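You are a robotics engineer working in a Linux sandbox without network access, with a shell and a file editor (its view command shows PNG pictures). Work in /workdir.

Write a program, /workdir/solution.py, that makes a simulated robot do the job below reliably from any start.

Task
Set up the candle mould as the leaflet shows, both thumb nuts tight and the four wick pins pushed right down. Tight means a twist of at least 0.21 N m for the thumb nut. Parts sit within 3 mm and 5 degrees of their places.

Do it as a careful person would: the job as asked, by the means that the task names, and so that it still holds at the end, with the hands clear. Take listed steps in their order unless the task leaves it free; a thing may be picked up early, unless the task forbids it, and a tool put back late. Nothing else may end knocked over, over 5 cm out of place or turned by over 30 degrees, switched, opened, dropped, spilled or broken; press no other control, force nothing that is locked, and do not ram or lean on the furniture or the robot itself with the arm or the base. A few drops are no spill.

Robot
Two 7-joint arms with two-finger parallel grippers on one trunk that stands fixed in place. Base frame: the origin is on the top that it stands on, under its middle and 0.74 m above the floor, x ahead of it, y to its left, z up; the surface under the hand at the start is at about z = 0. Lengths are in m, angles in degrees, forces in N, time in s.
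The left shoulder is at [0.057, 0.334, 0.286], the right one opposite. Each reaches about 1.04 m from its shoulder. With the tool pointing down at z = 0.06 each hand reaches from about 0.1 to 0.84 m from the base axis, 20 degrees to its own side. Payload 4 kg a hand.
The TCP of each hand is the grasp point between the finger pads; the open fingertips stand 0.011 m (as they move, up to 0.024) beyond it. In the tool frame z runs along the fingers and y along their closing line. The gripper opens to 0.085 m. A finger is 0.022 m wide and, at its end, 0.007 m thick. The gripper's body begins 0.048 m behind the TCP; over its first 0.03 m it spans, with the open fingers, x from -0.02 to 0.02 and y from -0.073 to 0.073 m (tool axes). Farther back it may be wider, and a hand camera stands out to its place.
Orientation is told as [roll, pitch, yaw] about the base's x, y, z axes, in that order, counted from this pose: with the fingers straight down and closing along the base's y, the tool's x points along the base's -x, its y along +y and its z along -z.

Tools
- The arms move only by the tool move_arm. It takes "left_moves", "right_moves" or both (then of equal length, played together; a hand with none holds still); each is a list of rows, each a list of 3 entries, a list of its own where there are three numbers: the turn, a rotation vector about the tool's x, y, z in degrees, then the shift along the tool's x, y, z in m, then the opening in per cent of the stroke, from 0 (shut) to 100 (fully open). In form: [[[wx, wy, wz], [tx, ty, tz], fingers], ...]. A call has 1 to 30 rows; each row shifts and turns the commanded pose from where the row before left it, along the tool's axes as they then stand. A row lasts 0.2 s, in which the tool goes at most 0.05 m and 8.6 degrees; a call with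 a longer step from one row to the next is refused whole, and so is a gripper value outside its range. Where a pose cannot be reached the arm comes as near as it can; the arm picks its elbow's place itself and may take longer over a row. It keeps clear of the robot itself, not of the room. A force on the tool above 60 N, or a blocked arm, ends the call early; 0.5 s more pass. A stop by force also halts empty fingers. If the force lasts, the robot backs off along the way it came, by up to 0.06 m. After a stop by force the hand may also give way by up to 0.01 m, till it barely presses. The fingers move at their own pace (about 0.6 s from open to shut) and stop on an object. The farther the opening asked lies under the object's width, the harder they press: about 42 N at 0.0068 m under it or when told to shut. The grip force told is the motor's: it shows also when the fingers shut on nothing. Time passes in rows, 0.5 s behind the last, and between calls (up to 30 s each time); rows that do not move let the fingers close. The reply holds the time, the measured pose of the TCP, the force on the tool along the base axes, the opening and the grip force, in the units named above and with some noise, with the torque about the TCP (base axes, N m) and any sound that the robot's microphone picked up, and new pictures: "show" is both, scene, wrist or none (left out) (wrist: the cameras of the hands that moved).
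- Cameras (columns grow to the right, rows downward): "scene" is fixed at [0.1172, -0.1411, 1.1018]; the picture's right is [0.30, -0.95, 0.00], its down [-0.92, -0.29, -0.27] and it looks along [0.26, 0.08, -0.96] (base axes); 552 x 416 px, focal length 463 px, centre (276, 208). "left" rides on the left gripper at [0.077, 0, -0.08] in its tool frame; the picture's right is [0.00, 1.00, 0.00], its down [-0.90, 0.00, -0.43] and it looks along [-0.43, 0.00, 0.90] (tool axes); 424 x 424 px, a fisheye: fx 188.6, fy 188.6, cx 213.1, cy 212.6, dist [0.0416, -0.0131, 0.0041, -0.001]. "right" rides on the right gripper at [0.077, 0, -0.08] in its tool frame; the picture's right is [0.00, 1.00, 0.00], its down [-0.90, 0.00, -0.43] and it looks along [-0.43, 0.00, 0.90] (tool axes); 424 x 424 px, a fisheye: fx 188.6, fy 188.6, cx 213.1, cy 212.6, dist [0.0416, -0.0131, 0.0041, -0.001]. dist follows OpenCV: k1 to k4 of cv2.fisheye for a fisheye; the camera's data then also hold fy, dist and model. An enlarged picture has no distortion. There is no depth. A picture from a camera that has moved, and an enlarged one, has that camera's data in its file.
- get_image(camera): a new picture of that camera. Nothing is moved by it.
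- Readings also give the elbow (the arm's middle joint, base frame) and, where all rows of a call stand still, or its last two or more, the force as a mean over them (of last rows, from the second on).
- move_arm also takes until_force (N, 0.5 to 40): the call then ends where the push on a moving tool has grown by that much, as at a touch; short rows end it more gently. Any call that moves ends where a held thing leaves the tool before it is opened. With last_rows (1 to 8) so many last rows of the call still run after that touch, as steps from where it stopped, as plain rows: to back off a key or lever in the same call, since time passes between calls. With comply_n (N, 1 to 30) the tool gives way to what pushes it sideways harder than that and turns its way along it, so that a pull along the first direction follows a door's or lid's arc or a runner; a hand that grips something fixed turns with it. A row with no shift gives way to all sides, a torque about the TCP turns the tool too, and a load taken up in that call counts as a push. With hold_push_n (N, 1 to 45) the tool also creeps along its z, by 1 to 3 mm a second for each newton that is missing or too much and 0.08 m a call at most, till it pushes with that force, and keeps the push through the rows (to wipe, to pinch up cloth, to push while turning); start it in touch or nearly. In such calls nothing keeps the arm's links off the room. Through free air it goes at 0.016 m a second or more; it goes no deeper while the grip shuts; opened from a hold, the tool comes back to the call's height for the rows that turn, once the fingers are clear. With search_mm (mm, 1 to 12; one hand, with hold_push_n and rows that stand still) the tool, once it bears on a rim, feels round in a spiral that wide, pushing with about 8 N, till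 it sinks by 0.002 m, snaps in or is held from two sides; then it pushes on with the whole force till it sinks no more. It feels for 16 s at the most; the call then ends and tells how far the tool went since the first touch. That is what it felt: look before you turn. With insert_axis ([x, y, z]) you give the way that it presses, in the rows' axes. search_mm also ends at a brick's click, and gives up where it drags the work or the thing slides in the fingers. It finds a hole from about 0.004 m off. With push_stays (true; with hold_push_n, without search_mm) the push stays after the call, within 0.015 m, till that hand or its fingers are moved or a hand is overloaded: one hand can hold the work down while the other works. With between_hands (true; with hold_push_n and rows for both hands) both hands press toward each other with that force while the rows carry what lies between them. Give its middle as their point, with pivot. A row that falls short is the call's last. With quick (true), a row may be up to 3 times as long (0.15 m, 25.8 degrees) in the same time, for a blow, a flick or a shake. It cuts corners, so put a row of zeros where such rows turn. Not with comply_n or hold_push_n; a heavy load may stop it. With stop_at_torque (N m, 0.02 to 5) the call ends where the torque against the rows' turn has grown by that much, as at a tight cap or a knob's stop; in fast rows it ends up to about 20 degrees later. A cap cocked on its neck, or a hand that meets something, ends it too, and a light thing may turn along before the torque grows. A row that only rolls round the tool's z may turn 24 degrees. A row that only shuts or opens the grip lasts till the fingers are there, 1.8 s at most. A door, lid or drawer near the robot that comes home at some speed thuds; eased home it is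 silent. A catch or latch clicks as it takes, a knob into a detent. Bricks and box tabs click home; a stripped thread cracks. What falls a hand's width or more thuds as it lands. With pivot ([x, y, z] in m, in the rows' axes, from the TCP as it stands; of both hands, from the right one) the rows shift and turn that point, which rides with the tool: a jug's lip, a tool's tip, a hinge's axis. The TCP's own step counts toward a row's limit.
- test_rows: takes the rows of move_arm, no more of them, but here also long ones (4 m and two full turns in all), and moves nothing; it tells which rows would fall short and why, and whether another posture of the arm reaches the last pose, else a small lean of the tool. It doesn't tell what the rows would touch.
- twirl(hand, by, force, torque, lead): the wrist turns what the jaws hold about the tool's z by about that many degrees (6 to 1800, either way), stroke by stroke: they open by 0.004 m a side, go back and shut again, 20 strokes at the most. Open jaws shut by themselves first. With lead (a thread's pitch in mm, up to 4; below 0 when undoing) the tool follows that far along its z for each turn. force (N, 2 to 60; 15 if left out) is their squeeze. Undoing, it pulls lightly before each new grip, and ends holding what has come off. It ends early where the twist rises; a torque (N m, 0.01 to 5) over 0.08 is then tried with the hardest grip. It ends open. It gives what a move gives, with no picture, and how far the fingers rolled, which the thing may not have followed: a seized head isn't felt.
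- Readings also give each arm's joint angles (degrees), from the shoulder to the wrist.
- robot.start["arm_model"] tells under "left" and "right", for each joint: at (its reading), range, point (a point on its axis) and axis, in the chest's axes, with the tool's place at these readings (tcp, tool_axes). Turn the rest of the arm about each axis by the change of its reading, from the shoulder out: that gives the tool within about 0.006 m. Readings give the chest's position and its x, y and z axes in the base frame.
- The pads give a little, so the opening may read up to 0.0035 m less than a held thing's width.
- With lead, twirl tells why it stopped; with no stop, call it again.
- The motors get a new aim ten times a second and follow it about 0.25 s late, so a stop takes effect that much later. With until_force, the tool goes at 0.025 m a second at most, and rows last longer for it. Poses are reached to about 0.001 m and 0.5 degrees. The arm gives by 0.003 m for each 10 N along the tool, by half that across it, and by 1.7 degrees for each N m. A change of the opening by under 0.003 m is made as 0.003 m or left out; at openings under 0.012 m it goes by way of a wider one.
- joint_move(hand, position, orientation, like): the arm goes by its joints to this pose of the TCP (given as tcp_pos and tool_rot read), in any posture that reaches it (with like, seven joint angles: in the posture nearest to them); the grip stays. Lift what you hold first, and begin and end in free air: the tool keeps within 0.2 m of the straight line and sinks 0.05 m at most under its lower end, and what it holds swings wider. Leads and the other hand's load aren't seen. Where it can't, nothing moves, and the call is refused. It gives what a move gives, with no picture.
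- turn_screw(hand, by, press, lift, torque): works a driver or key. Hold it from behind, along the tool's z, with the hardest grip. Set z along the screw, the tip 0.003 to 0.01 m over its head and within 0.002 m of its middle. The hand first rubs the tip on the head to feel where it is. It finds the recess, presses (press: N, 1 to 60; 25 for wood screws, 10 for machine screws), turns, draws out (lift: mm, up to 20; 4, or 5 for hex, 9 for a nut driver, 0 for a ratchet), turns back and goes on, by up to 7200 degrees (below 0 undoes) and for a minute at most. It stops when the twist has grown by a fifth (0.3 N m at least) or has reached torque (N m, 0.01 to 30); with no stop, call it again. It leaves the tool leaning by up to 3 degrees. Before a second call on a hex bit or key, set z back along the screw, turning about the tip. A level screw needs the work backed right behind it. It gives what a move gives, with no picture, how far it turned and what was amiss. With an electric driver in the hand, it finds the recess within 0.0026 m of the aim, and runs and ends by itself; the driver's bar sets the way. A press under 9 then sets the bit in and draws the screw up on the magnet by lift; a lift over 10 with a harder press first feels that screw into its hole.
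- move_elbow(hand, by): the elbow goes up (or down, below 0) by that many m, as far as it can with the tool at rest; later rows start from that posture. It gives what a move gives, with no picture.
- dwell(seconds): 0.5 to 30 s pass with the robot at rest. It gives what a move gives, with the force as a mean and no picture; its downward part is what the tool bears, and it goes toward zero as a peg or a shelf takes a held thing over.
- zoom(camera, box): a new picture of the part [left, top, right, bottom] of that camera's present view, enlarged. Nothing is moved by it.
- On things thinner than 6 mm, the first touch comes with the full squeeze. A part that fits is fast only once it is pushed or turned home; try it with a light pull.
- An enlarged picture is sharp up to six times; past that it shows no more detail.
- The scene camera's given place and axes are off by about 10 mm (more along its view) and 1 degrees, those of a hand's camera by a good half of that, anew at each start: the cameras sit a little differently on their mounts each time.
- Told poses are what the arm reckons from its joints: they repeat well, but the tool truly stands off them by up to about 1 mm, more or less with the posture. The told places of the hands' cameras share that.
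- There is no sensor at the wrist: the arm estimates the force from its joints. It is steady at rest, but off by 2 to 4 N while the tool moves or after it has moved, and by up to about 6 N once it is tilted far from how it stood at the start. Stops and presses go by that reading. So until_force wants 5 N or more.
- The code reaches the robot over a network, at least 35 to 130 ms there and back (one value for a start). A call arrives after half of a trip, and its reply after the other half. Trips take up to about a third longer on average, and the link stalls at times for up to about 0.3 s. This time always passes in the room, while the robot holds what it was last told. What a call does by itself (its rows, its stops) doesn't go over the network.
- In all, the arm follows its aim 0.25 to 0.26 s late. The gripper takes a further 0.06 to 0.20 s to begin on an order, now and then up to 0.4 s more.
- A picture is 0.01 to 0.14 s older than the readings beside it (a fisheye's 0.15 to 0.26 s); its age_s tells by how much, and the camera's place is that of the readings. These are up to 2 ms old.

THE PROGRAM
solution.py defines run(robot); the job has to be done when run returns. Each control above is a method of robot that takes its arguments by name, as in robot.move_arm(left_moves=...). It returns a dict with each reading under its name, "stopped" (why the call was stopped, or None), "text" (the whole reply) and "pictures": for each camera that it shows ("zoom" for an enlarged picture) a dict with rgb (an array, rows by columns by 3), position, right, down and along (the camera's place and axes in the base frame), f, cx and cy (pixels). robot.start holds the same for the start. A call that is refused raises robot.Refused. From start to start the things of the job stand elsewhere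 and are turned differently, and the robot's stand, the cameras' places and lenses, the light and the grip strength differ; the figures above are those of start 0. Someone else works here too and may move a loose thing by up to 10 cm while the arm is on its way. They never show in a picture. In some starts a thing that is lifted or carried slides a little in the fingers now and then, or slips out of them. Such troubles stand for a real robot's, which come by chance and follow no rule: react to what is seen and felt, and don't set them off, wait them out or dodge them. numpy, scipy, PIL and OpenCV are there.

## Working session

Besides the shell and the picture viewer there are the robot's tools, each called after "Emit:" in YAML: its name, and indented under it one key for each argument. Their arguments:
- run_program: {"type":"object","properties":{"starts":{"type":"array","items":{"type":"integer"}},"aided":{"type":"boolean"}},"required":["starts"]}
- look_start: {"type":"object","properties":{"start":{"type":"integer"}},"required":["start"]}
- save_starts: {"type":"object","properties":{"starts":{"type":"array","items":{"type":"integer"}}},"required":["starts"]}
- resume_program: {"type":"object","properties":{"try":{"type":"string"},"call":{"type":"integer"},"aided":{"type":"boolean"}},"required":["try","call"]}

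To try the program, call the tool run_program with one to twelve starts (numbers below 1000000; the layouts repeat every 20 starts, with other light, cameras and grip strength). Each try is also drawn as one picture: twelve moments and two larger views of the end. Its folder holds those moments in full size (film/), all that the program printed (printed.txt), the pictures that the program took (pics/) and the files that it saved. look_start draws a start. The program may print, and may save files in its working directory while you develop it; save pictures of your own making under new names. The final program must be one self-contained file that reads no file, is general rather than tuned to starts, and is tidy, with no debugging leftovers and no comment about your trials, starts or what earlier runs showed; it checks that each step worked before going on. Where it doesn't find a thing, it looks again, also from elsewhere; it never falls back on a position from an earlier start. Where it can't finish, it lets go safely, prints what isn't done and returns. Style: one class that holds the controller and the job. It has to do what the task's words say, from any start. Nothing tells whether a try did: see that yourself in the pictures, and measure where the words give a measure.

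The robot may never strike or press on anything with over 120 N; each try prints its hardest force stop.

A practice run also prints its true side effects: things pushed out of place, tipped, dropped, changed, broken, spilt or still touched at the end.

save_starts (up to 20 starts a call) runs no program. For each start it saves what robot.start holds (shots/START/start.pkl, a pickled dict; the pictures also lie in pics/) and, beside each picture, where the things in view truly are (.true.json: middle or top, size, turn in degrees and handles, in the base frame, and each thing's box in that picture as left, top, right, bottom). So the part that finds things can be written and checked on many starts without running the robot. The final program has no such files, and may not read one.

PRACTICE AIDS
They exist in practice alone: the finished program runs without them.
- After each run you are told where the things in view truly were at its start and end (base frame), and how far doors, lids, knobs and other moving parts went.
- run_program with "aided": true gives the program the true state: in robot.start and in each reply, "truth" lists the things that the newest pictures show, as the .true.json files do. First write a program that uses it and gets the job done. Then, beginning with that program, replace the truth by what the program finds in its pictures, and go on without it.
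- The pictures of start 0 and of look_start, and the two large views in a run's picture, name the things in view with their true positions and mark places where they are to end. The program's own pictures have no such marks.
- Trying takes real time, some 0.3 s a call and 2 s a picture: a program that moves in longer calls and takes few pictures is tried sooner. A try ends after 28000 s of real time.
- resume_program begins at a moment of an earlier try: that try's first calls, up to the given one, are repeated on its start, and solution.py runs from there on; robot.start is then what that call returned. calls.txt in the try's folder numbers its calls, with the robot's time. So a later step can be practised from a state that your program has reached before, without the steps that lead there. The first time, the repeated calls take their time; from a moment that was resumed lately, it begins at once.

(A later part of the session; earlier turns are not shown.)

```bash
cd /workdir && cat src/c_control.py
```

```text
# ----------------------------------------------------------------- the job

# Clearances in mm with their costs: from measured things, and from the generous outlines of the rest.
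MARGINS = ((14, 0.0), (9, 1.0), (6, 2.5), (4, 5.0), (2, 12.0))
CLUTTER_MARGINS = ((12, 0.0), (6, 1.0), (2, 2.5), (-2, 5.0), (-6, 9.0), (-10, 15.0), (-16, 25.0))
WRIST = 0.31
MAST = (-0.05, 0.0)
SAFE_HEIGHT = 0.2
FINGER_ROOM = 6
NUT_TORQUE = 0.4
THREAD_PITCH = 1.25
PIN_PUSH = 45
STILL = np.zeros((2, 3))

# The parts in the leaflet's order, all in mm: their places along the mould, the height of their feet
# there, how far above that they first meet the mould, by how much they may miss it there and still
# slide in, and the aim's likely errors (along, across and in degrees).
SEATS = {
    'plug': Bag(places=CELLS, height=12, entry=8, play=2.5, scatter=(1.5, 1.5, 0)),
    'tube': Bag(places=CELLS, height=26, entry=12, play=3, scatter=(1.8, 1.5, 0)),
    'plate': Bag(places=(0,), height=111, entry=55.5, play=1.5, scatter=(0.9, 0.9, 0.2)),
    'spacer': Bag(places=RODS, height=124, entry=42.5, play=1.8, scatter=(1.2, 1.2, 0)),
    'bar': Bag(places=(0,), height=144, entry=22.5, play=1.5, scatter=(0.9, 0.9, 0.2)),
    'nut': Bag(places=RODS, height=154, entry=12.5, play=1.5, scatter=(1.2, 1.2, 0)),
    'pin': Bag(places=CELLS, height=18, entry=136, play=3.2, scatter=(3, 1.2, 0)),
}
STEPS = [(kind, place) for kind, seat in SEATS.items() for place in seat.places]
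LONG = ('plate', 'bar')
REVERSIBLE = ('tube', 'spacer')


def seat_pose(kind, place):
    return shift(place * MM, 0, SEATS[kind].height * MM)


def mouths(kind):
    """The points of a part that have to find their way on to or into the mould."""
    return np.outer(RODS if kind in LONG else (0,), (MM, 0, 0))


def grip(width, tips, tilts=(0,), rolls=(0,), aside=0, seats=True, flipped=False):
    """A way to hold a part: its width there, the fingertips' height over its foot (or, if flipped, under
    its top), the hand's possible tilts along and across the pads, how far toward the pads' lower corner
    the part's axis lies, and whether the part can be seated when held so."""
    return Bag(width=width, tips=tips, tilts=tilts, rolls=rolls, aside=aside, seats=seats, flipped=flipped)


def grasp_pose(kind, hold, tilt):
    """The tool's pose in the frame of the part that it holds."""
    start = upside_down(kind) if hold.flipped else np.eye(4)
    height = hold.tips + (11 - hold.aside) * abs(np.sin(tilt * DEG))
    return (start @ shift(z=height * MM) @ spin(0, tilt) @ DOWN
            @ shift(np.sign(tilt) * hold.aside * MM, 0, -fingertip(hold.width) * MM))


GRIPS = {
    'plug': [grip(33, 15), grip(40, 3, seats=False), grip(40, 3, (15, 30, 45, 60), aside=6, seats=False),
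             grip(40, 9, (30, 45, 60), aside=6, seats=False, flipped=True)],
    'tube': [grip(40, 62, (0, 15, 30)), grip(40, 55, (45, 60, 75), aside=6)],
    'plate': [grip(54, 2.5, (0, 10, 20, 30), (0, 6))],
    'spacer': [grip(20, 4, (0, 15)), grip(20, 3, (30, 45, 60), aside=3)],
    'bar': [grip(20, 1, (0, 10, 20), (0, 7, 14, 21))],
    'nut': [grip(30, 5), grip(30, 2, (15, 30, 45, 60), aside=6, seats=False),
            grip(30, 2, (30, 45, 60), aside=6, seats=False, flipped=True)],
    'pin': [grip(14, 138, (0, 15)), grip(14, 135, (60, 75), aside=3)],
}


class Trouble(Exception):
    """A step didn't work, but may on another try."""


class MouldSetter:
    """Drives the two arms and does the job."""

    def __init__(self, robot):
        self.robot = robot
        self.now = dict(robot.start)
        self.arms = [self.describe_arm('left', 1), self.describe_arm('right', -1)]
        self.bench = np.eye(4)
        self.leaflet = self.wall = self.base = None
        self.clutter = np.zeros(MAP_SIZE, np.float32)
        self.loose, self.built, self.ruled_out, self.failed = [], [], [], []
        self.lost_at = None

    # ---------------------------------------------------------- readings

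    def call(self, control, **arguments):
        try:
            reply = getattr(self.robot, control)(**arguments)
        except self.robot.Refused as refusal:
            raise Trouble(f'{control} was refused: {refusal}') from None
        self.now.update(reply)
        return reply

    def tool(self, arm):
        roll, pitch, yaw = self.now[arm.name + '_tool_rot']
        return shift(*self.now[arm.name + '_tcp_pos']) @ spin(yaw, pitch, roll) @ DOWN

    def width(self, arm):
        return self.now[arm.name + '_width'] / MM

    def joints(self, arm):
        return np.radians(self.now[arm.name + '_joint angles'])

    # -------------------------------------------------------- kinematics

    def describe_arm(self, name, side):
        model, lens = self.now['arm_model'][name], self.now['pictures'][name]
        arm = Bag(name=name, side=side, fix=np.eye(4), parked=False, held=None, plan=None, opening=85.0,
                  lens=Bag(f=lens['f'], centre=np.array([lens['cx'], lens['cy']]) - 0.5, dist=lens['dist']),
                  at=np.radians(model['at']), limits=np.radians(model['range']),
                  points=np.array(model['point']) + self.now['chest position'],
                  axes=unit(np.array(model['axis'])))
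        arm.cross = np.cross(np.eye(3), arm.axes[:, None])
        arm.tool = self.tool(arm)
        return arm

    @staticmethod
    def forward(arm, joints):
        """The tool's pose, and a point on each joint's axis with that axis."""
        angles = (joints - arm.at)[:, None, None]
        turns = np.eye(3) + np.sin(angles) * arm.cross + (1 - np.cos(angles)) * arm.cross @ arm.cross
        rotation, place = np.eye(3), np.zeros(3)
        points, axes = np.zeros((7, 3)), np.zeros((7, 3))
        for k in range(7):
            points[k], axes[k] = rotation @ arm.points[k] + place, rotation @ arm.axes[k]
            rotation = rotation @ turns[k]
            place = points[k] - rotation @ arm.points[k]
        return frame(rotation, place) @ arm.tool, points, axes

    def posture(self, arm, pose):
        """Elbow-up joint angles for the pose, or None where it isn't well within reach."""
        def angle(start, end, axis):
            return np.arctan2(np.cross(start, end) @ axis, start @ end)

        upper, fore = 0.421, 0.314
        wrist = apply(pose, (0, 0, -WRIST))
        aim = wrist - arm.points[1]
        if not 0.255 < norm(aim) < 0.722:
            return None
        for _ in range(3):
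            reach = min(norm(aim), upper + fore - MM)
            rise = np.arccos((upper ** 2 + reach ** 2 - fore ** 2) / (2 * upper * reach))
            bend = np.arccos((reach ** 2 - upper ** 2 - fore ** 2) / (2 * upper * fore))
            joints = np.array([np.arctan2(aim[1], aim[0]) * arm.axes[0, 2],
                               np.arccos(unit(aim)[2]) - rise, 0, bend, 0, 0, 0])
            straight, points, axes = self.forward(arm, joints)
            aim = aim + wrist - apply(straight, (0, 0, -WRIST))
        hinge = unit(np.cross(straight[:3, 2], pose[:3, 2]))
        joints[4:6] = angle(axes[5], hinge, axes[4]), angle(straight[:3, 2], pose[:3, 2], hinge)
        bent, _, axes = self.forward(arm, joints)
        joints[6] = angle(bent[:3, 0], pose[:3, 0], axes[6])
        spare = np.array([10, 5, 0, 2, 60, 3, 8]) * DEG
        forearm = np.linspace(points[3], wrist, 8)
        if ((joints < arm.limits[:, 0] + spare) | (joints > arm.limits[:, 1] - spare)).any() \
                or norm(forearm[:, :2] - MAST, axis=1).min() < 0.1:
            return None
        return joints

    # ---------------------------------------------------------- the room

    def assembly(self):
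        """The shapes of the mould as far as it is built, in the base's frame."""
        return group('base') + [(SHAPES[kind], seat_pose(kind, place)) for kind, place in self.built]

    def scene(self, without=None):
        """Every known part that rests somewhere, with its pose."""
        parts = bodies([thing for thing in self.loose if thing is not without])
        if self.base is not None:
            parts += [(form, self.base @ place) for form, place in self.assembly()]
        return parts

    def stand(self):
        """Outlines of the robot's own mast and of the feet of its arms."""
        def post(x, y, radius, top):
            return np.vstack([circle(x, z, radius)[::4, :3] for z in (0, top)]) * MM + (0, y * MM, 0)

        feet = [post(*arm.points[0, :2] / MM, 50, 350) for arm in self.arms]
        block = corners(shape((174, 50, 111)), shift(-0.013))
        return feet + [block, post(0, 0, 50, 35), post(-5, 0, 20, 900), post(-65, 0, 45, 900)]

    def height_map(self, without=None):
        """Heights of all measured things but a loose one, or but the rod that a part is to go on."""
        heights = np.zeros(MAP_SIZE, np.float32)
        parts = [(form, pose) for form, pose in self.scene(without)
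                 if not (without and form is SHAPES['rod'] and apart(pose, without.pose) < MM)]
        for points in self.stand() + [body_points(form, pose) for form, pose in parts]:
            raise_map(heights, points, points[:, 2].max())
        if self.leaflet is not None:
            back, side, _ = np.moveaxis(apply(inv(self.leaflet), MAP_POINTS) / MM, 2, 0)
            heights = np.maximum(heights, (abs(side) < 214) * np.clip((back + 3) * 1.85, 0, 272) * MM)
        if self.wall is not None:
            heights[apply(inv(self.wall), MAP_POINTS)[..., 0] > -0.015] = 2.0
        return heights.astype(np.float32)

    @staticmethod
    def hover(pose, hang=0.0):
        """The pose lifted till the fingers, or a load that hangs so far below, pass over the parts."""
        return at_height(pose, max(pose[2, 3] + 0.03, SAFE_HEIGHT + max(hang, 0.025)))

    def way_is_free(self, arm, start, end, heights):
        points = hand_points(self.width(arm))[::3]
        if arm.held:
            points = np.vstack([points, body_points(SHAPES[arm.held.kind], arm.held.in_hand)])
        poses = (self.forward(arm, joints)[0] for joints in np.linspace(start, end, 41)[1:-1])
        return all(is_clear(heights, apply(pose, points)) for pose in poses)

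    def route(self, arm, goal):
        """The fewest poses, with their joint angles, by way of which the arm gets freely to the goal."""
        start, end = self.joints(arm), self.posture(arm, goal)
        if end is None:
            raise Trouble(f'a pose is out of reach of the {arm.name} arm')
        middle = self.forward(arm, (start + end) / 2)[0]
        inward = unit(np.append(arm.points[1, :2] - middle[:2, 3], 0))
        poses = [shift(*(inward * pull + (0, 0, rise))) @ middle for rise, pull in
                 ((0.06, 0), (0.12, 0), (0.06, 0.08), (0.12, 0.08), (0.12, 0.16), (0.18, 0.24))]
        poses += [shift(z=rise) @ pose for rise in (0.06, 0.12) for pose in (self.tool(arm), goal)]
        heights = np.maximum(self.height_map(), self.clutter)
        for margin in (14, 4):
            grown = widen(heights, margin)
            stops = [(goal, end)] + [(pose, self.posture(arm, pose)) for pose in poses]
            routes = [[(None, start)]]
            for route in routes:
                for k, (pose, joints) in enumerate(stops):
                    if joints is not None and self.way_is_free(arm, route[-1][1], joints, grown):
                        if k == 0:
                            return route[1:] + [(goal, end)]
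                        routes.append(route + [(pose, joints)])
                        stops[k] = (pose, None)
        raise Trouble(f'there is no free way for the {arm.name} arm')

    # ------------------------------------------------------------ motion

    def check_grip(self, arm):
        thing = arm.held
        if thing and (self.width(arm) < thing.width - 6 or 'left the tool' in (self.now['stopped'] or '')):
            arm.held, self.lost_at = None, self.tool(arm)
            raise Trouble(f'the {thing.kind} has slipped out')

    def send(self, arm, rows, **options):
        """Plays rows of turn and shift; returns why they were stopped, or None."""
        rows = [[np.degrees(turning).tolist(), list(map(float, way)), arm.opening / 0.85]
                for turning, way in rows]
        for first in range(0, len(rows), 30):
            reply = self.call('move_arm', **{arm.name + '_moves': rows[first:first + 30]}, **options)
            self.check_grip(arm)
            if reply['stopped']:
                return reply['stopped']
        return None

    def move(self, arm, goal, step=0.04, rest=2, **options):
        """Goes straight to the goal, reckoned from the measured pose, and lets the arm settle."""
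        change = inv(self.tool(arm)) @ goal
        turning = twist(change)
        count = int(max(norm(change[:3, 3]) / step, norm(turning) / 0.13)) + 1
        rows = [(turning / count, turn(-turning * k / count) @ change[:3, 3] / count) for k in range(count)]
        return self.send(arm, rows + [STILL] * rest, **options)

    def feel(self, arm, goal, force=9, step=0.005):
        """Goes slowly toward the goal and stops at a touch; returns how far it stays short (mm)."""
        self.move(arm, goal, step, until_force=force)
        return norm(self.tool(arm)[:3, 3] - goal[:3, 3]) / MM

    def fingers(self, arm, opening):
        arm.opening = float(np.clip(opening, 0, 85))
        self.send(arm, [STILL])

    def swing(self, arm, goal):
        """Goes by the joints to a pose in free air."""
        for pose, joints in self.route(arm, goal):
            orientation = Rotation.from_matrix((pose @ DOWN)[:3, :3]).as_euler('xyz', degrees=True)
            reply = self.call('joint_move', hand=arm.name, position=pose[:3, 3].tolist(),
                              orientation=orientation.tolist(), like=np.degrees(joints).tolist())
            arm.parked = False
            self.check_grip(arm)
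            if reply['stopped']:
                raise Trouble(f'the {arm.name} arm was stopped on its way: {reply["stopped"]}')
        self.call('dwell', seconds=0.5)

    def park(self, arm):
        """Turns the arm aside, along the wall and high above the table."""
        if not arm.parked:
            aside = frame(self.bench[:3, :3]) @ shift(y=0.26 * arm.side) @ spin(180)
            self.swing(arm, at_height(shift(*arm.points[1]) @ aside @ DOWN, 0.42))
            arm.parked = True

    def travel(self, arm, goal):
        self.park(self.arms[arm is self.arms[0]])
        self.swing(arm, goal)

    def rise(self, arm):
        """Lifts the hand straight up to where it can travel."""
        here = self.tool(arm)
        hang = here[2, 3] - corners(SHAPES[arm.held.kind], here @ arm.held.in_hand)[:, 2].min() if arm.held else 0
        if here[2, 3] < SAFE_HEIGHT + max(hang, 0.025) - 0.005:
            self.move(arm, shift(z=0.02) @ here, step=0.01, rest=0)
            self.move(arm, self.hover(here, hang), step=0.03, rest=0)

    # ----------------------------------------------------------- looking

    def view(self, arm, box=None):
        """The hand camera's whole picture, or an enlarged one of the box."""
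        if box is None:
            picture = self.robot.get_image(camera=arm.name)['pictures'][arm.name]
        else:
            picture = self.robot.zoom(camera=arm.name, box=box)['pictures']['zoom']
        view = make_view(picture, arm.fix)
        view.tool, view.boxes = self.tool(arm), finger_boxes(self.width(arm))
        view.dist = arm.lens.dist if box is None else None
        return view

    def zoom(self, arm, points, pad):
        """An enlarged picture of the points and of pad (m) round them."""
        points = np.atleast_2d(points)
        eye = Bag(pose=self.tool(arm) @ CAMERA @ arm.fix, **vars(arm.lens))
        pixels = project(eye, points)
        border = pad * eye.f / norm(points - eye.pose[:3, 3], axis=1).min()
        limit = 0.9 * eye.centre.min()
        low = np.clip(pixels.min(0) - border, eye.centre - limit, eye.centre + limit)
        high = np.clip(pixels.max(0) + border, eye.centre - limit, eye.centre + limit)
        half = np.clip((high - low).max() / 2, 30, 150)
        middle = np.clip((low + high) / 2, eye.centre - limit + half, eye.centre + limit - half)
        return self.view(arm, np.rint([*(middle - half), *(middle + half)]).astype(int).tolist())

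    def calibrate(self, arm):
        """Finds how the camera really sits on the hand from its views of the finger pads."""
        shots = []
        for opening in (85, 51):
            self.fingers(arm, opening)
            self.call('dwell', seconds=0.5)
            pads = finger_pads(self.width(arm))
            points = body_points(pads, np.eye(4))
            for side in (-1, 1):
                view = self.zoom(arm, apply(self.tool(arm), points[points[:, 1] * side > 0]), 0.011)
                view.boxes = None
                shots.append((view, pads))
        self.fingers(arm, 85)

        def sights(offset):
            return [sight(view, [(pads, view.tool @ offset)], view.tool @ offset) for view, pads in shots]

        rough = search(sights(np.eye(4)), np.array([14, 14, 18, 0, 0, 0]) * UNITS, np.array([1, 1, 2, 1, 1, 1]) * UNITS)
        fits = []
        for seam in (0, -1.55, 1.55):
            offset = rough @ shift(y=seam * MM)
            for _ in range(2):
                found = fit(sights(offset), np.array([8, 8, 8, 0.7, 0.7, 0.7]) * UNITS, offset)
                offset = offset @ found.change
            fits.append((found.match, offset))
        match, offset = max(fits, key=lambda pair: pair[0])
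        mount = inv(shots[0][0].tool) @ shots[0][0].told
        if match > 0.6:
            arm.fix = inv(mount) @ inv(offset) @ mount
        return match
```

```bash
cd /workdir && cat src/d_job.py
```

```text
    def locate(self, arm, thing, span):
        """Measures a loose thing within span (mm) of where it was; tells whether it is there."""
        form, long = SHAPES[thing.kind], thing.kind in LONG
        points, pivot = body_points(form, thing.pose), thing.pose if long else hub(thing)
        racked = thing.kind == 'pin' and lean(thing.pose) < 20
        views = [self.zoom(arm, points[long | (norm(points - pivot[:3, 3], axis=1) < 0.055 - 0.03 * racked)], span * MM)]
        if long:
            views += [self.zoom(arm, apply(thing.pose, np.array([(0, 0, 0.01), (x, 0, 0.01)])), 0.03)
                      for x in (-0.12, 0.12)]
        tilt, yaw = 2 if racked else 0.1, 0.01 + 4 * np.sin(lean(thing.pose) * DEG)
        sigmas = (5, 5, 2, 3, 1, 3) if long else (5, 5, 0.3, tilt, tilt, yaw)
        spans = (span, span, 0, 0, 0, span / 5 * long)
        found = measure(views, [(form, inv(pivot) @ thing.pose)], pivot, sigmas, spans, self.scene(thing))
        if found.match < 0.5 or found.count < 15:
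            return False
        thing.pose = (shift(*found.pose[:3, 3]) if racked else found.pose) @ inv(pivot) @ thing.pose
        return True

    def locate_base(self, arm, spots):
        """Measures the mould, with closer looks at the spots (its own mm); tells whether it is there."""
        screens = bodies(self.loose)
        if arm.held:
            screens.append((SHAPES[arm.held.kind], self.tool(arm) @ arm.held.in_hand))
        views = [self.zoom(arm, corners(SHAPES['base'], self.base), 0.005)]
        views += [self.zoom(arm, apply(self.base, np.array(spot) * MM), 0.035) for spot in spots]
        found = measure(views, self.assembly(), self.base, (5, 5, 0.2, 0.002, 0.002, 2), (7, 7, 0, 0, 0, 1.5), screens)
        if found.match < 0.33 or found.count < 60:
            return False
        self.base = found.pose
        return True

    def look_in_hand(self, arm):
        """Measures how the held part sits between the fingers."""
        thing, tool = arm.held, self.tool(arm)
        self.check_grip(arm)
        form, pose = SHAPES[thing.kind], tool @ thing.in_hand
        points = body_points(form, pose)
        if thing.kind in LONG:
            points = points[apply(inv(tool), points)[:, 0] > -0.06]
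        views = [self.zoom(arm, points, 0.008)]
        pivot = tool @ shift(z=(fingertip(thing.width) - 8) * MM)
        for spans, pitch in (((3, 0, 4, 0, 0, 0), 0.3) if thing.kind == 'pin' else ((3, 0, 4, 0, 3, 0), 4),
                             ((8, 0, 14, 0, 14, 0), 4)):
            found = measure(views, [(form, inv(pivot) @ pose)], pivot, (3, 0.3, 3, 0.5, pitch, 0.4), spans)
            if found.match > 0.6:
                thing.in_hand = inv(tool) @ found.pose @ inv(pivot) @ pose
                return True
        return False

    def inspect(self, arm, kind, seat):
        """Tells whether a part that has been let go shows at its seat."""
        form, pose = SHAPES[kind], self.base @ seat
        points = body_points(form, pose)
        views = [self.zoom(arm, points[points[:, 2] > points[:, 2].max() - 0.03], 0.008)]
        found = measure(views, [(form, np.eye(4))], pose, (1, 1, 1, 0.3, 0.3, 0.2), (2, 2, 0, 0, 0, 0), self.scene())
        return found.match > 0.4

    # ------------------------------------------------------------ survey

    def chart(self, arm):
        tiles = [self.view(arm, [left, top, left + 140, top + 140]) for top in (25, 135) for left in (20, 142, 264)]
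        limbs = []
        for other in self.arms:
            pose, points, _ = self.forward(other, self.joints(other))
            chain = [points[1] * (1, 1, 0), points[1], points[3], apply(pose, (0, 0, -WRIST))]
            chain += [pose[:3, 3]] * (other is not arm)
            limbs += [point for ends in zip(chain, chain[1:]) for point in np.linspace(*ends, 12)]
        return make_chart(self.view(arm), tiles, limbs)

    def go_and_chart(self, arm, ahead, left):
        """A chart from high above this place of the bench, or from as near as the arm can get."""
        wanted = at_height(self.bench @ shift(ahead, left), 0.42)
        way = self.home(arm)[:3, 3] - wanted[:3, 3]
        for part in np.arange(0, 1, 0.1):
            for yaw in (45, 90, 0, 135, -45):
                pose = shift(*(way * part)) @ wanted @ spin(yaw * arm.side) @ DOWN
                if self.posture(arm, pose) is not None:
                    self.travel(arm, pose)
                    return self.chart(arm)
        raise Trouble(f'the {arm.name} arm cannot look there')

    @staticmethod
    def home(arm):
        return shift(0.25, 0.19 * arm.side, 0.42) @ spin(0, -10) @ DOWN

    def first_look(self):
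        """Raises both hands, calibrates their cameras and finds how the bench lies before the robot."""
        for arm in self.arms:
            self.move(arm, self.home(arm), rest=0)
        for arm in self.arms:
            self.swing(arm, self.home(arm))
            self.calibrate(arm)
        charts = [self.chart(arm) for arm in self.arms]
        for kind, behind in (('bar', 0.0), ('base', 0.1)):
            for thing in find_things(charts, kind, 1, [], []):
                across = thing.pose[:2, 1] * np.sign(thing.pose[0, 1])
                self.bench = shift(*thing.pose[:2, 3]) @ spin(np.arctan2(across[1], across[0]) / DEG) @ shift(behind)
                self.wall = self.bench @ shift(x=0.17)
                return charts
        self.bench = shift(x=0.3)
        return charts

    def survey(self, charts=()):
        """Looks from one place after another till the mould and all parts still to be fitted are found."""
        left, right = self.arms
        charts, busy = list(charts), self.busy_arm()
        stations = [] if charts else [(left, -0.22, 0.15), (right, -0.22, -0.15)]
        stations += [(right, -0.06, -0.42), (left, -0.06, 0.4), (left, -0.3, 0.42), (left, -0.1, 0.08),
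                     (left, 0.04, 0.26), (left, -0.34, 0.0), (right, -0.3, -0.36), (right, 0.02, -0.22),
                     (right, -0.3, -0.05)]
        for arm, ahead, aside in (station for station in stations if station[0] is not busy):
            try:
                self.fingers(arm, 85)
                charts.append(self.go_and_chart(arm, ahead, aside))
            except Trouble:
                continue
            if len(charts) >= (2 if busy else 4) and self.find_base(charts) and (busy or self.take_stock(charts)):
                return
        self.ruled_out = []
        if self.base is None:
            raise Trouble('the base is not to be seen')

    def find_base(self, charts):
        bases = find_things(charts, 'base', 1, [], [])
        if self.built:
            bases = [confirm(charts, Bag(kind='base', pose=pose, contrast=1), self.assembly(), ())
                     for pose in [self.base] + [base.pose @ spin(yaw) for base in bases for yaw in (0, 180)]]
            bases = [base for base in bases if base.match > 0.45]
        if bases:
            pose = max(bases, key=lambda base: base.match).pose
            self.base = pose @ spin(180 * (self.base is not None and pose[:3, 0] @ self.base[:3, 0] < 0))
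        return bool(bases)

    def take_stock(self, charts):
        """Finds the loose parts and the obstacles in the charts; tells whether all parts are there."""
        before, self.loose, complete = self.loose, [], True
        for kind in list(LOOKS)[1:]:
            count = len(SEATS[kind].places) - sum(kind == other for other, _ in self.built)
            if count:
                known = [Bag(kind='base', pose=self.base)] + self.loose
                found = find_things(charts, kind, count, known, self.ruled_out, before)
                self.loose += found
                complete &= len(found) == count
        pins = [thing for thing in self.loose if thing.kind == 'pin']
        if not self.built and len(pins) > 2:
            self.leaflet, self.wall = find_furniture(charts, pins)
            self.bench[:3, :3] = self.wall[:3, :3]
        outlines = [body_points(form, pose) for form, pose in self.scene()] + self.stand()
        if self.leaflet is not None:
            outlines.append(body_points(LEAFLET, self.leaflet))
        self.clutter = clutter_heights(charts, outlines)
        for pin in pins:
            rack = norm(MAP_POINTS[..., :2] - pin.pose[:2, 3], axis=2) < 0.05
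            self.clutter[rack] = np.minimum(self.clutter[rack], 0.07)
        return complete

    # ---------------------------------------------------------- planning

    def reaches(self, kind, pose, grasp, hold, ladders, rolls):
        """The ways in which the arms can hold a part at this pose; each has a cost."""
        opened = np.vstack([hand_points(hold.width), hand_points(hold.width + 2 * FINGER_ROOM)])
        middle, ways = shift(z=SHAPES[kind].size[2] / 2 * MM), []
        for yaw in range(0, 360, 180 if kind in LONG else 10):
            for roll in {sign * roll for roll in rolls for sign in (-1, 1)}:
                turned = spin(yaw) @ middle @ spin(0, 0, roll) @ inv(middle)
                tool = pose @ turned @ grasp
                if not all(is_clear(ladder[-1][0], apply(tool, opened[::9])) for ladder in ladders):
                    continue
                above = self.hover(tool, grasp[2, 3])
                postures = [(arm, self.posture(arm, tool), self.posture(arm, above)) for arm in self.arms]
                postures = [(arm, low, high) for arm, low, high in postures
                            if low is not None and high is not None and abs(high - low).max() < 1.5]
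                points = apply(tool, opened if postures else opened[:1])
                squeeze = sum(next((cost for grown, cost in ladder if is_clear(grown, points)), np.inf)
                              for ladder in ladders)
                for arm, low, high in postures if squeeze < np.inf else ():
                    repeats = sum(arm is other and apart(tool, tried) < 0.03 and norm(twist(inv(tool) @ tried)) < 0.4
                                  for other, tried in self.failed)
                    ways.append(Bag(arm=arm, turned=turned, tool=tool, above=above, joints=high,
                                    cost=squeeze + abs(roll) / 4 + 10 * repeats + 2 * (abs(low[6]) > 2.6)))
        return ways

    def ladders(self, thing):
        """Maps of the obstacles round a thing, ever less grown, each with the cost of needing it."""
        return [[(widen(heights, margin), cost) for margin, cost in margins]
                for heights, margins in ((self.height_map(thing), MARGINS), (self.clutter, CLUTTER_MARGINS))]

    def plan(self, things, goal, seating):
        """The best way to bring one of the things to the goal pose, or None."""
        kind, best = things[0].kind, None
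        around_goal, choices = self.ladders(Bag(pose=goal)), []
        for thing in things:
            around = self.ladders(thing)
            choices.append((thing, np.eye(4), around))
            if kind in REVERSIBLE and lean(thing.pose) > 20:
                choices.append((thing, upside_down(kind), around))
        holds = [(tilt, hold) for hold in GRIPS[kind] if hold.seats or not seating for tilt in hold.tilts]
        for size, hold in sorted(holds, key=lambda pair: pair[0]):
            if best and best.cost < size / 5 + 2:
                break
            for grasp in (grasp_pose(kind, hold, tilt) for tilt in {size, -size}):
                puts = self.reaches(kind, goal, grasp, hold, around_goal, (0,))
                for thing, ends, around in choices if puts else ():
                    for pick in self.reaches(kind, thing.pose @ ends, grasp, hold, around, hold.rolls):
                        arm = pick.arm
                        approach = abs(pick.joints - self.joints(arm)).max() / 3 + 0.7 * arm.parked
                        for put in (put for put in puts if put.arm is arm):
                            cost = size / 5 + pick.cost + put.cost + approach + abs(put.joints - pick.joints).max() / 3
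                            cost += abs(put.joints[6]) * (kind == 'nut')
                            if best is None or cost < best.cost:
                                best = Bag(cost=cost, arm=arm, thing=thing, hold=hold, grasp=grasp, pick=pick,
                                           turned=ends @ pick.turned, put=put, spot=None if seating else goal)
        return best

    def plan_by_table(self, things, seat):
        """A way to set one of the things down where it can be gripped for its seat, or None."""
        kind = things[0].kind
        heights = widen(np.maximum(self.height_map(), self.clutter), 26 if kind in LONG else 45)
        raise_map(heights, corners(shape((380, 200, 1)), self.base), 1)
        spots = [at_height(self.bench @ shift(x, y) @ spin(yaw), 0) for yaw in ((90, 45, 135, 0) if kind in LONG else (0,))
                 for x in np.arange(-0.32, 0.1, 0.04) for y in np.arange(-0.5, 0.5, 0.04)]
        spots = [spot for spot in spots for outline in [body_points(SHAPES[kind], spot)[::5]]
                 if outline[:, 0].min() > 0.1 and is_clear(heights, outline)]
        spots.sort(key=lambda spot: apart(spot, seat) + min(apart(spot, thing.pose) for thing in things))
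        tried, plans = [], []
        for spot in spots:
            if len(tried) < 12 and len(plans) < 3 and all(apart(spot, other) > 0.07 for other in tried):
                tried.append(spot)
                onward = self.plan([Bag(kind=kind, pose=spot)], seat, True)
                plan = onward and onward.pick.cost < 4 and self.plan(things, spot, False)
                if plan:
                    plan.cost += onward.cost + 5
                    plans.append(plan)
        return min(plans, key=lambda plan: plan.cost, default=None)

    def choose(self, things, seat):
        """The best plan toward the seat: straight there, or by way of the table."""
        plans = [self.plan(things, seat, True)]
        if things[0].kind != 'pin' and (plans[0] is None or plans[0].cost > 14):
            plans.append(self.plan_by_table(things, seat))
        if not any(plans):
            raise Trouble(f'no {things[0].kind} can be reached')
        return min(filter(None, plans), key=lambda plan: plan.cost)

    # ---------------------------------------------------------- handling

    def busy_arm(self):
        return next((arm for arm in self.arms if arm.held), None)

    def fetch(self, plan):
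        """Picks the planned thing up."""
        arm, thing, hold = plan.arm, plan.thing, plan.hold
        self.failed.append((arm, plan.pick.tool))
        self.fingers(arm, hold.width + 2 * FINGER_ROOM)
        self.travel(arm, self.hover(plan.pick.tool))
        tips = apply(plan.pick.tool, hand_points(hold.width))[:, 2].min()
        over = max(corners(SHAPES[thing.kind], thing.pose)[:, 2].max() - tips, 0) + 0.014
        for span, height in ((12, over), (5, 0)):
            if not self.locate(arm, thing, span):
                self.ruled_out.append(thing)
                raise Trouble(f'the {thing.kind} is not where it was')
            goal = shift(z=height) @ thing.pose @ plan.turned @ plan.grasp
            if height:
                self.move(arm, at_height(goal, self.tool(arm)[2, 3]), rest=0)
            if self.feel(arm, goal, step=0.01 if height else 0.005) > 3:
                raise Trouble(f'the hand cannot get at the {thing.kind}')
        self.fingers(arm, 0)
        if abs(self.width(arm) - hold.width) > 4:
            self.fingers(arm, hold.width + 2 * FINGER_ROOM)
            raise Trouble(f'the {thing.kind} is not gripped properly')
        x, _, z = (inv(self.tool(arm)) @ thing.pose @ plan.turned)[:3, 3]
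        thing.in_hand, thing.width = frame(plan.grasp[:3, :3].T, (x, 0, z)), self.width(arm)
        self.loose = [other for other in self.loose if other is not thing]
        self.failed.pop()
        arm.held, arm.plan = thing, plan
        self.rise(arm)

    def holding(self, arm, pose, height=0.0):
        """The tool's pose that holds the part height (mm) above this pose."""
        return shift(z=height * MM) @ pose @ inv(arm.held.in_hand)

    def offsets(self, arm, pose):
        """How far the held part's mouths are from where this pose would put them (mm)."""
        points = mouths(arm.held.kind)
        return (apply(self.tool(arm) @ arm.held.in_hand, points) - apply(pose, points)) / MM

    def release(self, arm):
        thing, arm.held = arm.held, None
        self.fingers(arm, thing.width + 2 * FINGER_ROOM - 2)

    def set_down(self, arm, spot):
        """Puts the held part down in this pose and withdraws the hand."""
        thing = arm.held
        self.travel(arm, self.hover(self.holding(arm, spot), arm.plan.grasp[2, 3]))
        self.look_in_hand(arm)
        self.feel(arm, self.holding(arm, spot, 8), step=0.01)
        self.feel(arm, self.holding(arm, spot, -4), 6, 0.003)
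        thing.pose = shift(*self.offsets(arm, spot).mean(0)[:2] * MM) @ spot
        self.release(arm)
        self.loose.append(thing)
        self.rise(arm)

    def aim(self, arm, seat, above):
        """Brings the held part over its seat and measures both."""
        kind = arm.held.kind
        entry = SEATS[kind].entry
        if kind in LONG:
            views = [shift(*(self.base[:3, 1] * side + (0, 0, 0.02))) @ above for side in (-0.1, 0.1)]
            views = [pose for pose in views if self.posture(arm, pose) is not None] or [above]
            self.travel(arm, min(views, key=lambda pose: (inv(self.bench) @ pose)[0, 3]))
            self.look_in_hand(arm)
            seen = self.locate_base(arm, [(x, 0, 150) for x in RODS])
            if seen:
                self.move(arm, self.holding(arm, self.base @ seat, entry + 30))
        else:
            self.travel(arm, above)
            self.look_in_hand(arm)
            spot = [seat[:3, 3] / MM + (0, 0, entry)]
            seen = self.locate_base(arm, spot)
            if seen and self.offsets(arm, self.base @ seat)[0, 2] > entry + 60:
                self.feel(arm, self.holding(arm, self.base @ seat, entry + 30), step=0.01)
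                self.locate_base(arm, spot)
        if not seen:
            raise Trouble('the mould is not where it was')

    def line_up(self, arm, goal, height):
        """Holds the part just above its way in, as exactly as the arm can."""
        self.feel(arm, self.holding(arm, goal, height + 5))
        self.look_in_hand(arm)
        for _ in range(4):
            self.feel(arm, self.holding(arm, goal, height))
            if norm(self.offsets(arm, goal)[:, :2], axis=1).max() < 0.5:
                return

    def engage(self, arm, seat):
        """Starts the held part on its seat, shifting it after each miss; returns the pose that let it in."""
        kind, goal = arm.held.kind, self.base @ seat
        entry, play = SEATS[kind].entry, SEATS[kind].play
        errors = np.random.default_rng(0).standard_t(5, (400, 3)) * SEATS[kind].scatter
        guesses = [goal @ shift(x * MM, y * MM) @ spin(yaw) for x, y, yaw in errors]
        places = np.array([apply(guess, mouths(kind))[:, :2] for guess in guesses])
        belief = np.ones(len(guesses))

        def chance(tried):
            return (1 + np.tanh((play - norm(places - tried, axis=2) / MM) / 0.6)) / 2

        for _ in range(9):
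            self.line_up(arm, goal, entry + 3)
            tried = chance(apply(self.tool(arm) @ arm.held.in_hand, mouths(kind))[:, :2])
            for force in (7,) if kind in LONG else (7, 12):
                if self.feel(arm, self.holding(arm, goal, entry - 6), force, 0.003) < 2:
                    break
            self.look_in_hand(arm)
            depths = entry - self.offsets(arm, goal)[:, 2]
            if depths.min() > 3:
                return goal
            belief *= np.where(depths > 3, tried, 1 - tried).prod(1) + 0.01
            goal = guesses[np.argmax([belief @ chance(place).prod(1) for place in places])]
            self.move(arm, shift(z=(depths.max() + 6) * MM) @ self.tool(arm), step=0.005, rest=0)
        raise Trouble(f'the {kind} does not go in')

    def lower(self, arm, goal, height):
        """Slides the engaged part down till it rests within height (mm) of the goal, working it if it sticks."""
        for attempt in range(4):
            if attempt > 1:
                path = [(0, 0, 0)] + [(np.cos(k) * attempt / 2, np.sin(k) * attempt / 2, -3) for k in range(8)] + [(0, 0, -3)]
                self.send(arm, [((0, 0, 0), way * MM @ self.tool(arm)[:3, :3]) for way in np.diff(path, axis=0)])
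            self.feel(arm, self.holding(arm, goal, -5), 12 if attempt else 7, 0.004)
            if attempt or self.offsets(arm, goal)[:, 2].max() < height:
                self.look_in_hand(arm)
                if self.offsets(arm, goal)[:, 2].max() < height:
                    return
        raise Trouble(f'the {arm.held.kind} sticks above its seat')

    def tighten(self, arm):
        """Runs the nut that the hand holds on the rod down till it is tight."""
        arm.held, turned, stops = None, 0, 0
        for _ in range(10):
            reply = self.call('twirl', hand=arm.name, by=1800, force=20, torque=NUT_TORQUE, lead=THREAD_PITCH)
            turned += reply['fingers rolled']
            arm.opening = self.width(arm)
            if 'torque asked' in reply['text']:
                stops += 1
                if turned > 1200 and reply['fingers rolled'] < 15:
                    return
        raise Trouble('the nut does not get tight')

    def press(self, arm, seat):
        """Presses a pin that stands in the mould right down with the shut fingertips."""
        hold = grip(0, SHAPES['pin'].size[2])
        grasp = grasp_pose('pin', hold, 0)
        if lean(self.tool(arm) @ DOWN) > 5:
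            self.rise(arm)
            ways = self.reaches('pin', self.base @ seat, grasp, hold, self.ladders(None), (0,))
            way = min(ways, key=lambda way: way.cost + abs(way.joints - self.joints(way.arm)).max())
            arm, seat = way.arm, seat @ way.turned
            self.travel(arm, self.hover(way.tool))
            self.locate_base(arm, [seat[:3, 3] / MM + (0, 0, 140)])
        touch = self.base @ seat @ grasp
        self.move(arm, shift(z=0.02) @ touch, step=0.01, rest=0)
        self.fingers(arm, 0)
        self.feel(arm, shift(z=-0.008) @ touch, 15, 0.002)
        for _ in range(3):
            self.send(arm, [STILL] * 10, hold_push_n=PIN_PUSH)
            if self.tool(arm)[2, 3] - touch[2, 3] < 1.5 * MM:
                self.rise(arm)
                return
        raise Trouble('the pin does not go right down')

    def free_bar(self):
        """Moves the bar to an open place if the stack on the base would shut it in."""
        bars = [thing for thing in self.loose if thing.kind == 'bar']
        seat, built = self.base @ seat_pose('bar', 0), self.built
        self.built = STEPS[:STEPS.index(('bar', 0))]
        plan = bars and self.plan(bars, seat, True)
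        self.built = built
        if bars and (plan is None or plan.pick.cost > 9):
            plan = self.plan_by_table(bars, seat)
            if plan:
                self.fetch(plan)
                self.set_down(plan.arm, plan.spot @ plan.put.turned)

    def take(self, kind, seat):
        """Gets a part of this kind into a grip that can seat it; returns the arm that holds it."""
        for _ in range(4):
            arm = self.busy_arm()
            if arm is None:
                things = [thing for thing in self.loose if thing.kind == kind]
                if not things:
                    raise Trouble(f'no {kind} is to be seen')
                plan = self.choose(things, self.base @ seat)
                self.fetch(plan)
                arm = plan.arm
            if arm.plan.spot is None:
                return arm
            self.set_down(arm, arm.plan.spot @ arm.plan.put.turned)
        raise Trouble(f'the {kind} cannot be gripped for its seat')

    def install(self, kind, place):
        """Fits one part of this kind at this place along the mould (mm)."""
        arm = self.take(kind, seat_pose(kind, place))
        seat = seat_pose(kind, place) @ arm.plan.put.turned
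        self.aim(arm, seat, self.hover(self.base @ seat @ arm.plan.grasp, arm.plan.grasp[2, 3]))
        goal = self.engage(arm, seat)
        if kind == 'nut':
            self.lower(arm, goal, 8.5)
            self.tighten(arm)
        elif kind == 'pin':
            self.lower(arm, self.base @ seat, 12)
            self.release(arm)
            self.press(arm, seat)
        else:
            self.lower(arm, goal, 3)
            self.release(arm)
        self.rise(arm)
        self.inspect(arm, kind, seat)
        self.built.append((kind, place))

    def build(self):
        for kind, place in STEPS:
            for _ in range(4):
                try:
                    if (kind, place) == ('tube', CELLS[0]) and not self.busy_arm():
                        self.free_bar()
                    self.install(kind, place)
                    break
                except Trouble:
                    for arm in self.arms:
                        self.rise(arm)
                    self.survey()
            else:
                raise Trouble(f'{kind} {place}')
        for arm in self.arms:
            self.park(arm)

    def work(self):
        try:
            self.survey(self.first_look())
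            self.build()
        except Trouble as trouble:
            print('Not done:', trouble)


def run(robot):
    MouldSetter(robot).work()
```

```bash
cd /workdir && cat dev/tail.py dev/x_fast.py build.sh dev/res.sh dev/live.py dev/stats.py dev/t18.py dev/t17.py; ls runs; du -sh runs; df -h /workdir | tail -1; free -m
```

```text
# ---- development only
import pickle, time, traceback, sys, os
_count=[0]; _t0=time.time(); SAVE=True
_logf=[]
def log(*a):
    if not _logf: _logf.append(open('log.txt','w'))
    print(*a,file=_logf[0],flush=True)
np.set_printoptions(precision=1,suppress=True,linewidth=200)
def P(p): return f"{p[:3,3]*1000}{twist(p)/DEG}"
_call=MouldSetter.call; _truth={}
def _note(r):
    T=r.get('truth')
    if T is not None:
        _truth['last']=T
        for t in T:
            if 'nut' in t['name'] and not _truth.get('nut'): _truth['nut']=1; log('NUT',t)
def _logged(self, control, **kw):
    try: r=_call(self,control,**kw)
    except Exception as e: log('      REFUSED',control,str(e)[:300]); raise
    _count[0]+=1; _note(r)
    a=kw.get('hand') or ('left' if 'left_moves' in kw else 'right' if 'right_moves' in kw else None)
    if a:
        extra=[l for l in r['text'].split('\n') if not l.startswith(('left','right','chest','time_s','stopped','truth'))]
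        opts=' '.join(f'{k[:5]}={v}' for k,v in kw.items() if k not in('left_moves','right_moves','hand','position','orientation','like'))
        log(f"      #{_count[0]} t{r['time_s']:.0f} {control[:5]} {a[0]} {opts} {np.array(r[a+'_tcp_pos'])*1000} {np.array(r[a+'_tool_rot'])} F{np.array(r[a+'_force'])} T{np.round(np.array(r[a+'_wrist_torque'])*100).astype(int)} w{r[a+'_width']*1000:.1f} g{r[a+'_gripper_force']:.0f}",(r['stopped'] or '').replace('the force on the tool changed by as much as was asked','TOUCH').split('; the commanded')[0][:130],*[e[:400] for e in extra])
    return r
MouldSetter.call=_logged
class _Spy:
    def __init__(s,r): s._r=r
    def __getattr__(s,k):
        f=getattr(s._r,k)
        if k not in('zoom','get_image'): return f
        def g(**kw):
            r=f(**kw); _count[0]+=1; _note(r)
            for p in r['pictures'].values(): _truth['pic']=p
            return r
        return g
_view=MouldSetter.view
def _v(self,*a,**k):
    v=_view(self,*a,**k); v.n=_count[0]; v.pic=_truth['pic']; return v
MouldSetter.view=_v
_chart=MouldSetter.chart; _mc=make_chart; _raw=[]
def make_chart(whole,tiles,limbs):
    _raw.append(([dict(pic=v.pic,pose=v.pose,tool=v.tool,boxes=v.boxes,dist=v.dist) for v in [whole]+tiles],limbs))
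    if SAVE: pickle.dump(_raw[-1],open(f'chart{_count[0]:04d}.pkl','wb'))
    _raw.clear(); return _mc(whole,tiles,limbs)
_measure=measure; _quiet=[0]
def measure(views,parts,pivot,sigmas,spans=None,screens=()):
    r=_measure(views,parts,pivot,sigmas,spans,screens)
    if not _quiet[0]:
        log(f"    fit {sys._getframe(1).f_code.co_name} {[k for k in SHAPES if SHAPES[k] is parts[0][0]][0]} #{views[0].n} {P(inv(pivot)@r.pose)} m{r.match:.2f} n{r.count}")
        if SAVE:
            ims=[]
            for v in views:
                s=sight(v,[(f,r.pose@p) for f,p in parts],r.pose,screens)
                im=((v.rgb[:,:,::-1]/255.)**.7*255).astype(np.uint8).copy()
                if len(s.points):
                    uv,n,_=edge_pixels(s,np.eye(4)); off,w=find_edges(v,uv,n,2.)
                    for u,o,ww in zip(uv,off,w): cv2.circle(im,tuple(int(a) for a in u*16),8,(0,255,0) if ww>0 and abs(o)<1.3 else (0,0,255),-1,cv2.LINE_AA,4)
                ims.append(im)
            cv2.imwrite(f'f{views[0].n:04d}.jpg',np.hstack(ims))
            pickle.dump(([dict(pic=v.pic,pose=v.pose,tool=v.tool,boxes=v.boxes,dist=v.dist) for v in views],[([k for k in SHAPES if SHAPES[k] is f][0],p) for f,p in parts],pivot,r.pose),open(f'f{views[0].n:04d}.pkl','wb')) if r.match<.7 or parts[0][0] is SHAPES['pin'] else 0
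    return r
def _wrap(name,show=None,quiet=False):
    f=getattr(MouldSetter,name)
    def g(self,*a,**k):
        t=time.time(); _quiet[0]+=quiet
        try: r=f(self,*a,**k)
        except Exception as e: log(f'!! {name}: {type(e).__name__} {e}'); raise
        finally: _quiet[0]-=quiet
        if show: log(f'  {name} {time.time()-t:.0f}s',show(self,r,*a))
        return r
    setattr(MouldSetter,name,g)
def _state(s): pickle.dump(dict(bench=s.bench,leaflet=s.leaflet,wall=s.wall,base=s.base,clutter=s.clutter.astype(np.float16),loose=s.loose,built=s.built,ruled_out=s.ruled_out,arms=[(a.fix,a.parked,a.opening,a.held) for a in s.arms]),open(f'state{_count[0]:04d}.pkl','wb'))
def _plan(p): return p and f"{p.arm.name} cost {p.cost:.1f} pick {p.pick.cost:.1f} put {p.put.cost:.1f} w{p.hold.width} tilt {lean(p.grasp@DOWN):.0f} {p.thing.kind} at {p.thing.pose[:3,3]*1000}"
_wrap('take_stock',lambda s,r,c:f"{len(c)} charts {r} base {s.base is not None and P(s.base)} "+' '.join(f"{t.kind[:3]}{t.pose[:2,3]*1000}{t.evidence:.2f}" for t in s.loose),True)
_wrap('first_look',lambda s,r:P(s.bench),True)
_wrap('calibrate',lambda s,r,a:f'{r:.2f} {P(a.fix)}')
_wrap('plan',lambda s,r,*a:_plan(r))
_wrap('fetch',lambda s,r,p:r)
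_wrap('aim'); _wrap('lower',lambda s,r,a,goal,d:a.held.kind+P(inv(goal)@s.tool(a)@a.held.in_hand))
_wrap('line_up',lambda s,r,a,goal,d:f'{a.held.kind} {s.offsets(a,goal).ravel()}')
_wrap('engage',lambda s,r,a,seat:f'{a.held.kind} nudge {P(inv(s.base@seat)@r)} at {s.offsets(a,r).ravel()}')
_wrap('find_base',lambda s,r,c:f'{r} {s.base is not None and P(s.base)}',True)
_wrap('install',lambda s,r,k,x:(_state(s),f'=========== {k} {x} done at call {_count[0]}, t {s.now["time_s"]:.0f}, real {time.time()-_t0:.0f}')[1])
def restore(robot,f):
    s=MouldSetter.__new__(MouldSetter); d=pickle.load(open(f,'rb')); st=pickle.load(open(os.path.dirname(f)+'/start.pkl','rb'))
    class R: start=st
    s.__init__(R); s.robot=_Spy(robot); s.now.update(robot.start)
    for a,x in zip(s.arms,d.pop('arms')): a.fix,a.parked,a.opening,a.held=x
    s.__dict__.update(d); s.built=[(k,x if np.isscalar(x) else round(x[0,3]/MM,1)) for k,x in s.built]; s.clutter=s.clutter.astype(np.float32); _count[0]=int(f[-8:-4]); pickle.dump(st,open('start.pkl','wb')); return s
def run(robot):
    pickle.dump({k:v for k,v in robot.start.items()},open('start.pkl','wb'))
    s=MouldSetter(_Spy(robot))
    try: s.work()
    except Exception: log(traceback.format_exc()); print(traceback.format_exc()[-400:])
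    print('built',len(s.built)); _state(s)
def _tighten(s,a):
    a.held=None; s.call('twirl',hand=a.name,by=240,force=20,torque=NUT_TORQUE,lead=THREAD_PITCH); a.opening=s.width(a)
MouldSetter.tighten=_tighten
_sv=MouldSetter.survey
def _survey(s,*a):
    _truth['sv']=_truth.get('sv',0)+1
    if _truth['sv']>4: raise RuntimeError('too many surveys')
    r=_sv(s,*a); _state(s); return r
MouldSetter.survey=_survey
#!/bin/sh
cat src/*.py "$@" > solution.py && python -c "import ast;ast.parse(open('solution.py').read())"
#!/bin/sh
# res.sh RUN CALL 'python statements using s'
cat > /tmp/res_tail.py <<F
def run(robot):
    s=restore(robot,'/workdir/runs/$1/state$2.pkl'); L,R=s.arms
    try:
$(echo "$3" | sed 's/^/        /')
    except Exception: log(traceback.format_exc()); print(traceback.format_exc()[-300:])
    _state(s); print('calls',_count[0],'built',len(s.built))
F
sh build.sh dev/tail.py /tmp/res_tail.py
import os,pickle,glob,time,sys
exec(''.join(open('/workdir/src/'+f).read() for f in sorted(os.listdir('/workdir/src'))))
np.set_printoptions(precision=1,suppress=True,linewidth=200)
NAMES={'silicone plug':'plug','mould tube':'tube','wick pin':'pin','pouring plate':'plate','pin guide bar':'bar','spacer':'spacer','mould base':'base','thumb nut':'nut'}
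def P(p): return f"{p[:3,3]*1000}{twist(p)/DEG}"
def mkv(d):
    v=make_view(d['pic'],np.eye(4)); v.pose=d['pose']; v.tool=d['tool']; v.boxes=d['boxes']; v.dist=d['dist']; return v
def load_chart(f):
    vs,limbs=pickle.load(open(f,'rb')); vs=[mkv(d) for d in vs]; return make_chart(vs[0],vs[1:],limbs)
def chart_pic(ch):
    l=ch.colours
    return np.uint8(np.clip(np.dstack([l['light']+2*l['blue'],l['light']+l['yellow'],l['light']+2*l['red']+l['yellow']])*90+128,0,255)*(0.3+0.7*ch.seen[...,None]))[::-1,::-1]
import re,sys,glob,collections,numpy as np
M=collections.defaultdict(list); E=collections.defaultdict(list); L=collections.defaultdict(list); big=[]
num=r'-?\d+\.?\d*'
for f in sorted(sum((glob.glob(p+'/log.txt') for p in sys.argv[1:]),[])):
    n=0; last=None
    for l in open(f):
        m=re.match(r'\s+fit (\w+) (\w+) #(\d+) \[(.*?)\]\[(.*?)\] m(\S+) n(\d+)',l)
        if m:
            v=np.array((m[4]+' '+m[5]).split(),float)
            if (m[1],m[3])!=last: M[m[1],m[2]].append([float(m[6]),int(m[7]),*v])
            last=(m[1],m[3])
            if m[1]=='look_in_hand' and float(m[6])>.6 and (abs(v[:3]).max()>2.5 or abs(v[4])>3): big.append((f[8:17],m[2],m[3],v.tolist()))
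        if 'line_up' in l and '!!' not in l: n+=1
        m=re.match(r'\s+engage \S+ (\w+)',l)
        if m: E[m[1]].append(n); n=0
        m=re.match(r'\s+lower \S+ (\w+)\[(.*?)\]',l)
        if m: L[m[1]].append(float(m[2].split()[2]))
np.set_printoptions(precision=2,suppress=True,linewidth=200)
for k,v in sorted(M.items()):
    v=np.array(v); print(k,len(v),'m',np.percentile(v[:,0],[0,10,50]),'n',np.percentile(v[:,1],[0,50]),'mean',v[:,2:].mean(0).round(1),'sd',v[:,2:].std(0).round(1))
for k in E: print(k,dict(collections.Counter(E[k])),'height',np.percentile(L[k],[0,10,50,90,100]) if L[k] else '')
for b in big[:25]: print(b)
exec(open('/workdir/dev/live.py').read())
import re
np.set_printoptions(precision=2,suppress=True,linewidth=200)
for run in sys.argv[1:]:
  arm=None; out={'l':[],'r':[]}
  for l in open(f'runs/017_start{run}/log.txt'):
    m=re.match(r'\s+#\d+ t\d+ \w+ ([lr]) ',l)
    if m: arm=m[1]
    m=re.match(r'\s+fit (\w+) (\w+) #(\d+)',l)
    if m and os.path.exists(f:=f'runs/017_start{run}/f{int(m[3]):04d}.pkl'):
        d=pickle.load(open(f,'rb'))[0][0]; p=d['pic']
        a=np.column_stack([p['right'],p['down'],p['along']]); u,_,w=np.linalg.svd(a); told=frame(u@w,p['position']); nom=d['tool']@CAMERA
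        out[arm].append((int(m[3]),d['tool'][:3,3]*1000,np.degrees(np.arctan2(-d['tool'][1,0],-d['tool'][0,0])),(told[:3,3]-nom[:3,3])*1000,twist(frame(told[:3,:3]@nom[:3,:3].T))/DEG))
  for a in out:
    o=out[a]
    for x in o[::len(o)//7+1]: print(run,a,x[0],x[1].round(0),round(x[2]),'d',x[3],'rot',x[4])
exec(open('/workdir/dev/live.py').read())
import re
for run in sys.argv[1:]:
  arm=None
  for l in open(f'runs/017_start{run}/log.txt'):
    m=re.match(r'\s+#\d+ t\d+ \w+ ([lr]) .* w(\S+) g(\d+)',l)
    if m: arm,w,g=m[1],float(m[2]),m[3]
    m=re.match(r'\s+fit look_in_hand (\w+) #(\d+)',l)
    if m and m[1] not in LONG and os.path.exists(f:=f'runs/017_start{run}/f{int(m[2]):04d}.pkl') and m[2]!=globals().get('last') and int(m[2])>globals().get('last_n',{}).get(run,0)+20:
        last=m[2]; last_n={run:int(m[2])}
        vs,parts,pivot,pose=pickle.load(open(f,'rb')); v=mkv(vs[0])
        r=measure([v],[(SHAPES[k],p) for k,p in parts],pivot,(3,3,3,.5,1,.4),(3,3,2,0,0,0))
        v.boxes=None; pads=finger_pads(w)
        q=measure([v],[(pads,np.eye(4))],v.tool,(1,3,1,.1,.1,.1),(0,3,0,0,0,0))
        print(run,m[2],arm,m[1],'g',g,P(inv(pivot)@r.pose),f'{r.match:.2f}','pads',P(inv(v.tool)@q.pose)[:18],f'{q.match:.2f}','cam',(inv(v.tool)@v.told)[:3,3]*1000)
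002_start0
003_start0
004_start0
005_start14
005_start3
006_start14
007_start14
008_start14
009_start14
010_start13
010_start19
010_start7
010_start9
011_start20
011_start21
011_start24
011_start29
011_start34
011_start35
011_start36
011_start37
011_start38
011_start39
012_start100
012_start101
012_start113
013_start100
013_start101
013_start113
014_start113
015_start113
016_start106
016_start110
016_start111
016_start118
017_start120
017_start121
017_start122
017_start123
017_start124
017_start125
017_start126
017_start127
017_start128
017_start129
017_start130
017_start131
3.7G	runs
/dev/vda        252G  9.2G   72G  12% /
               total        used        free      shared  buff/cache   available
Mem:            3984         362        3391          13         458        3622
Swap:              0           0           0
```

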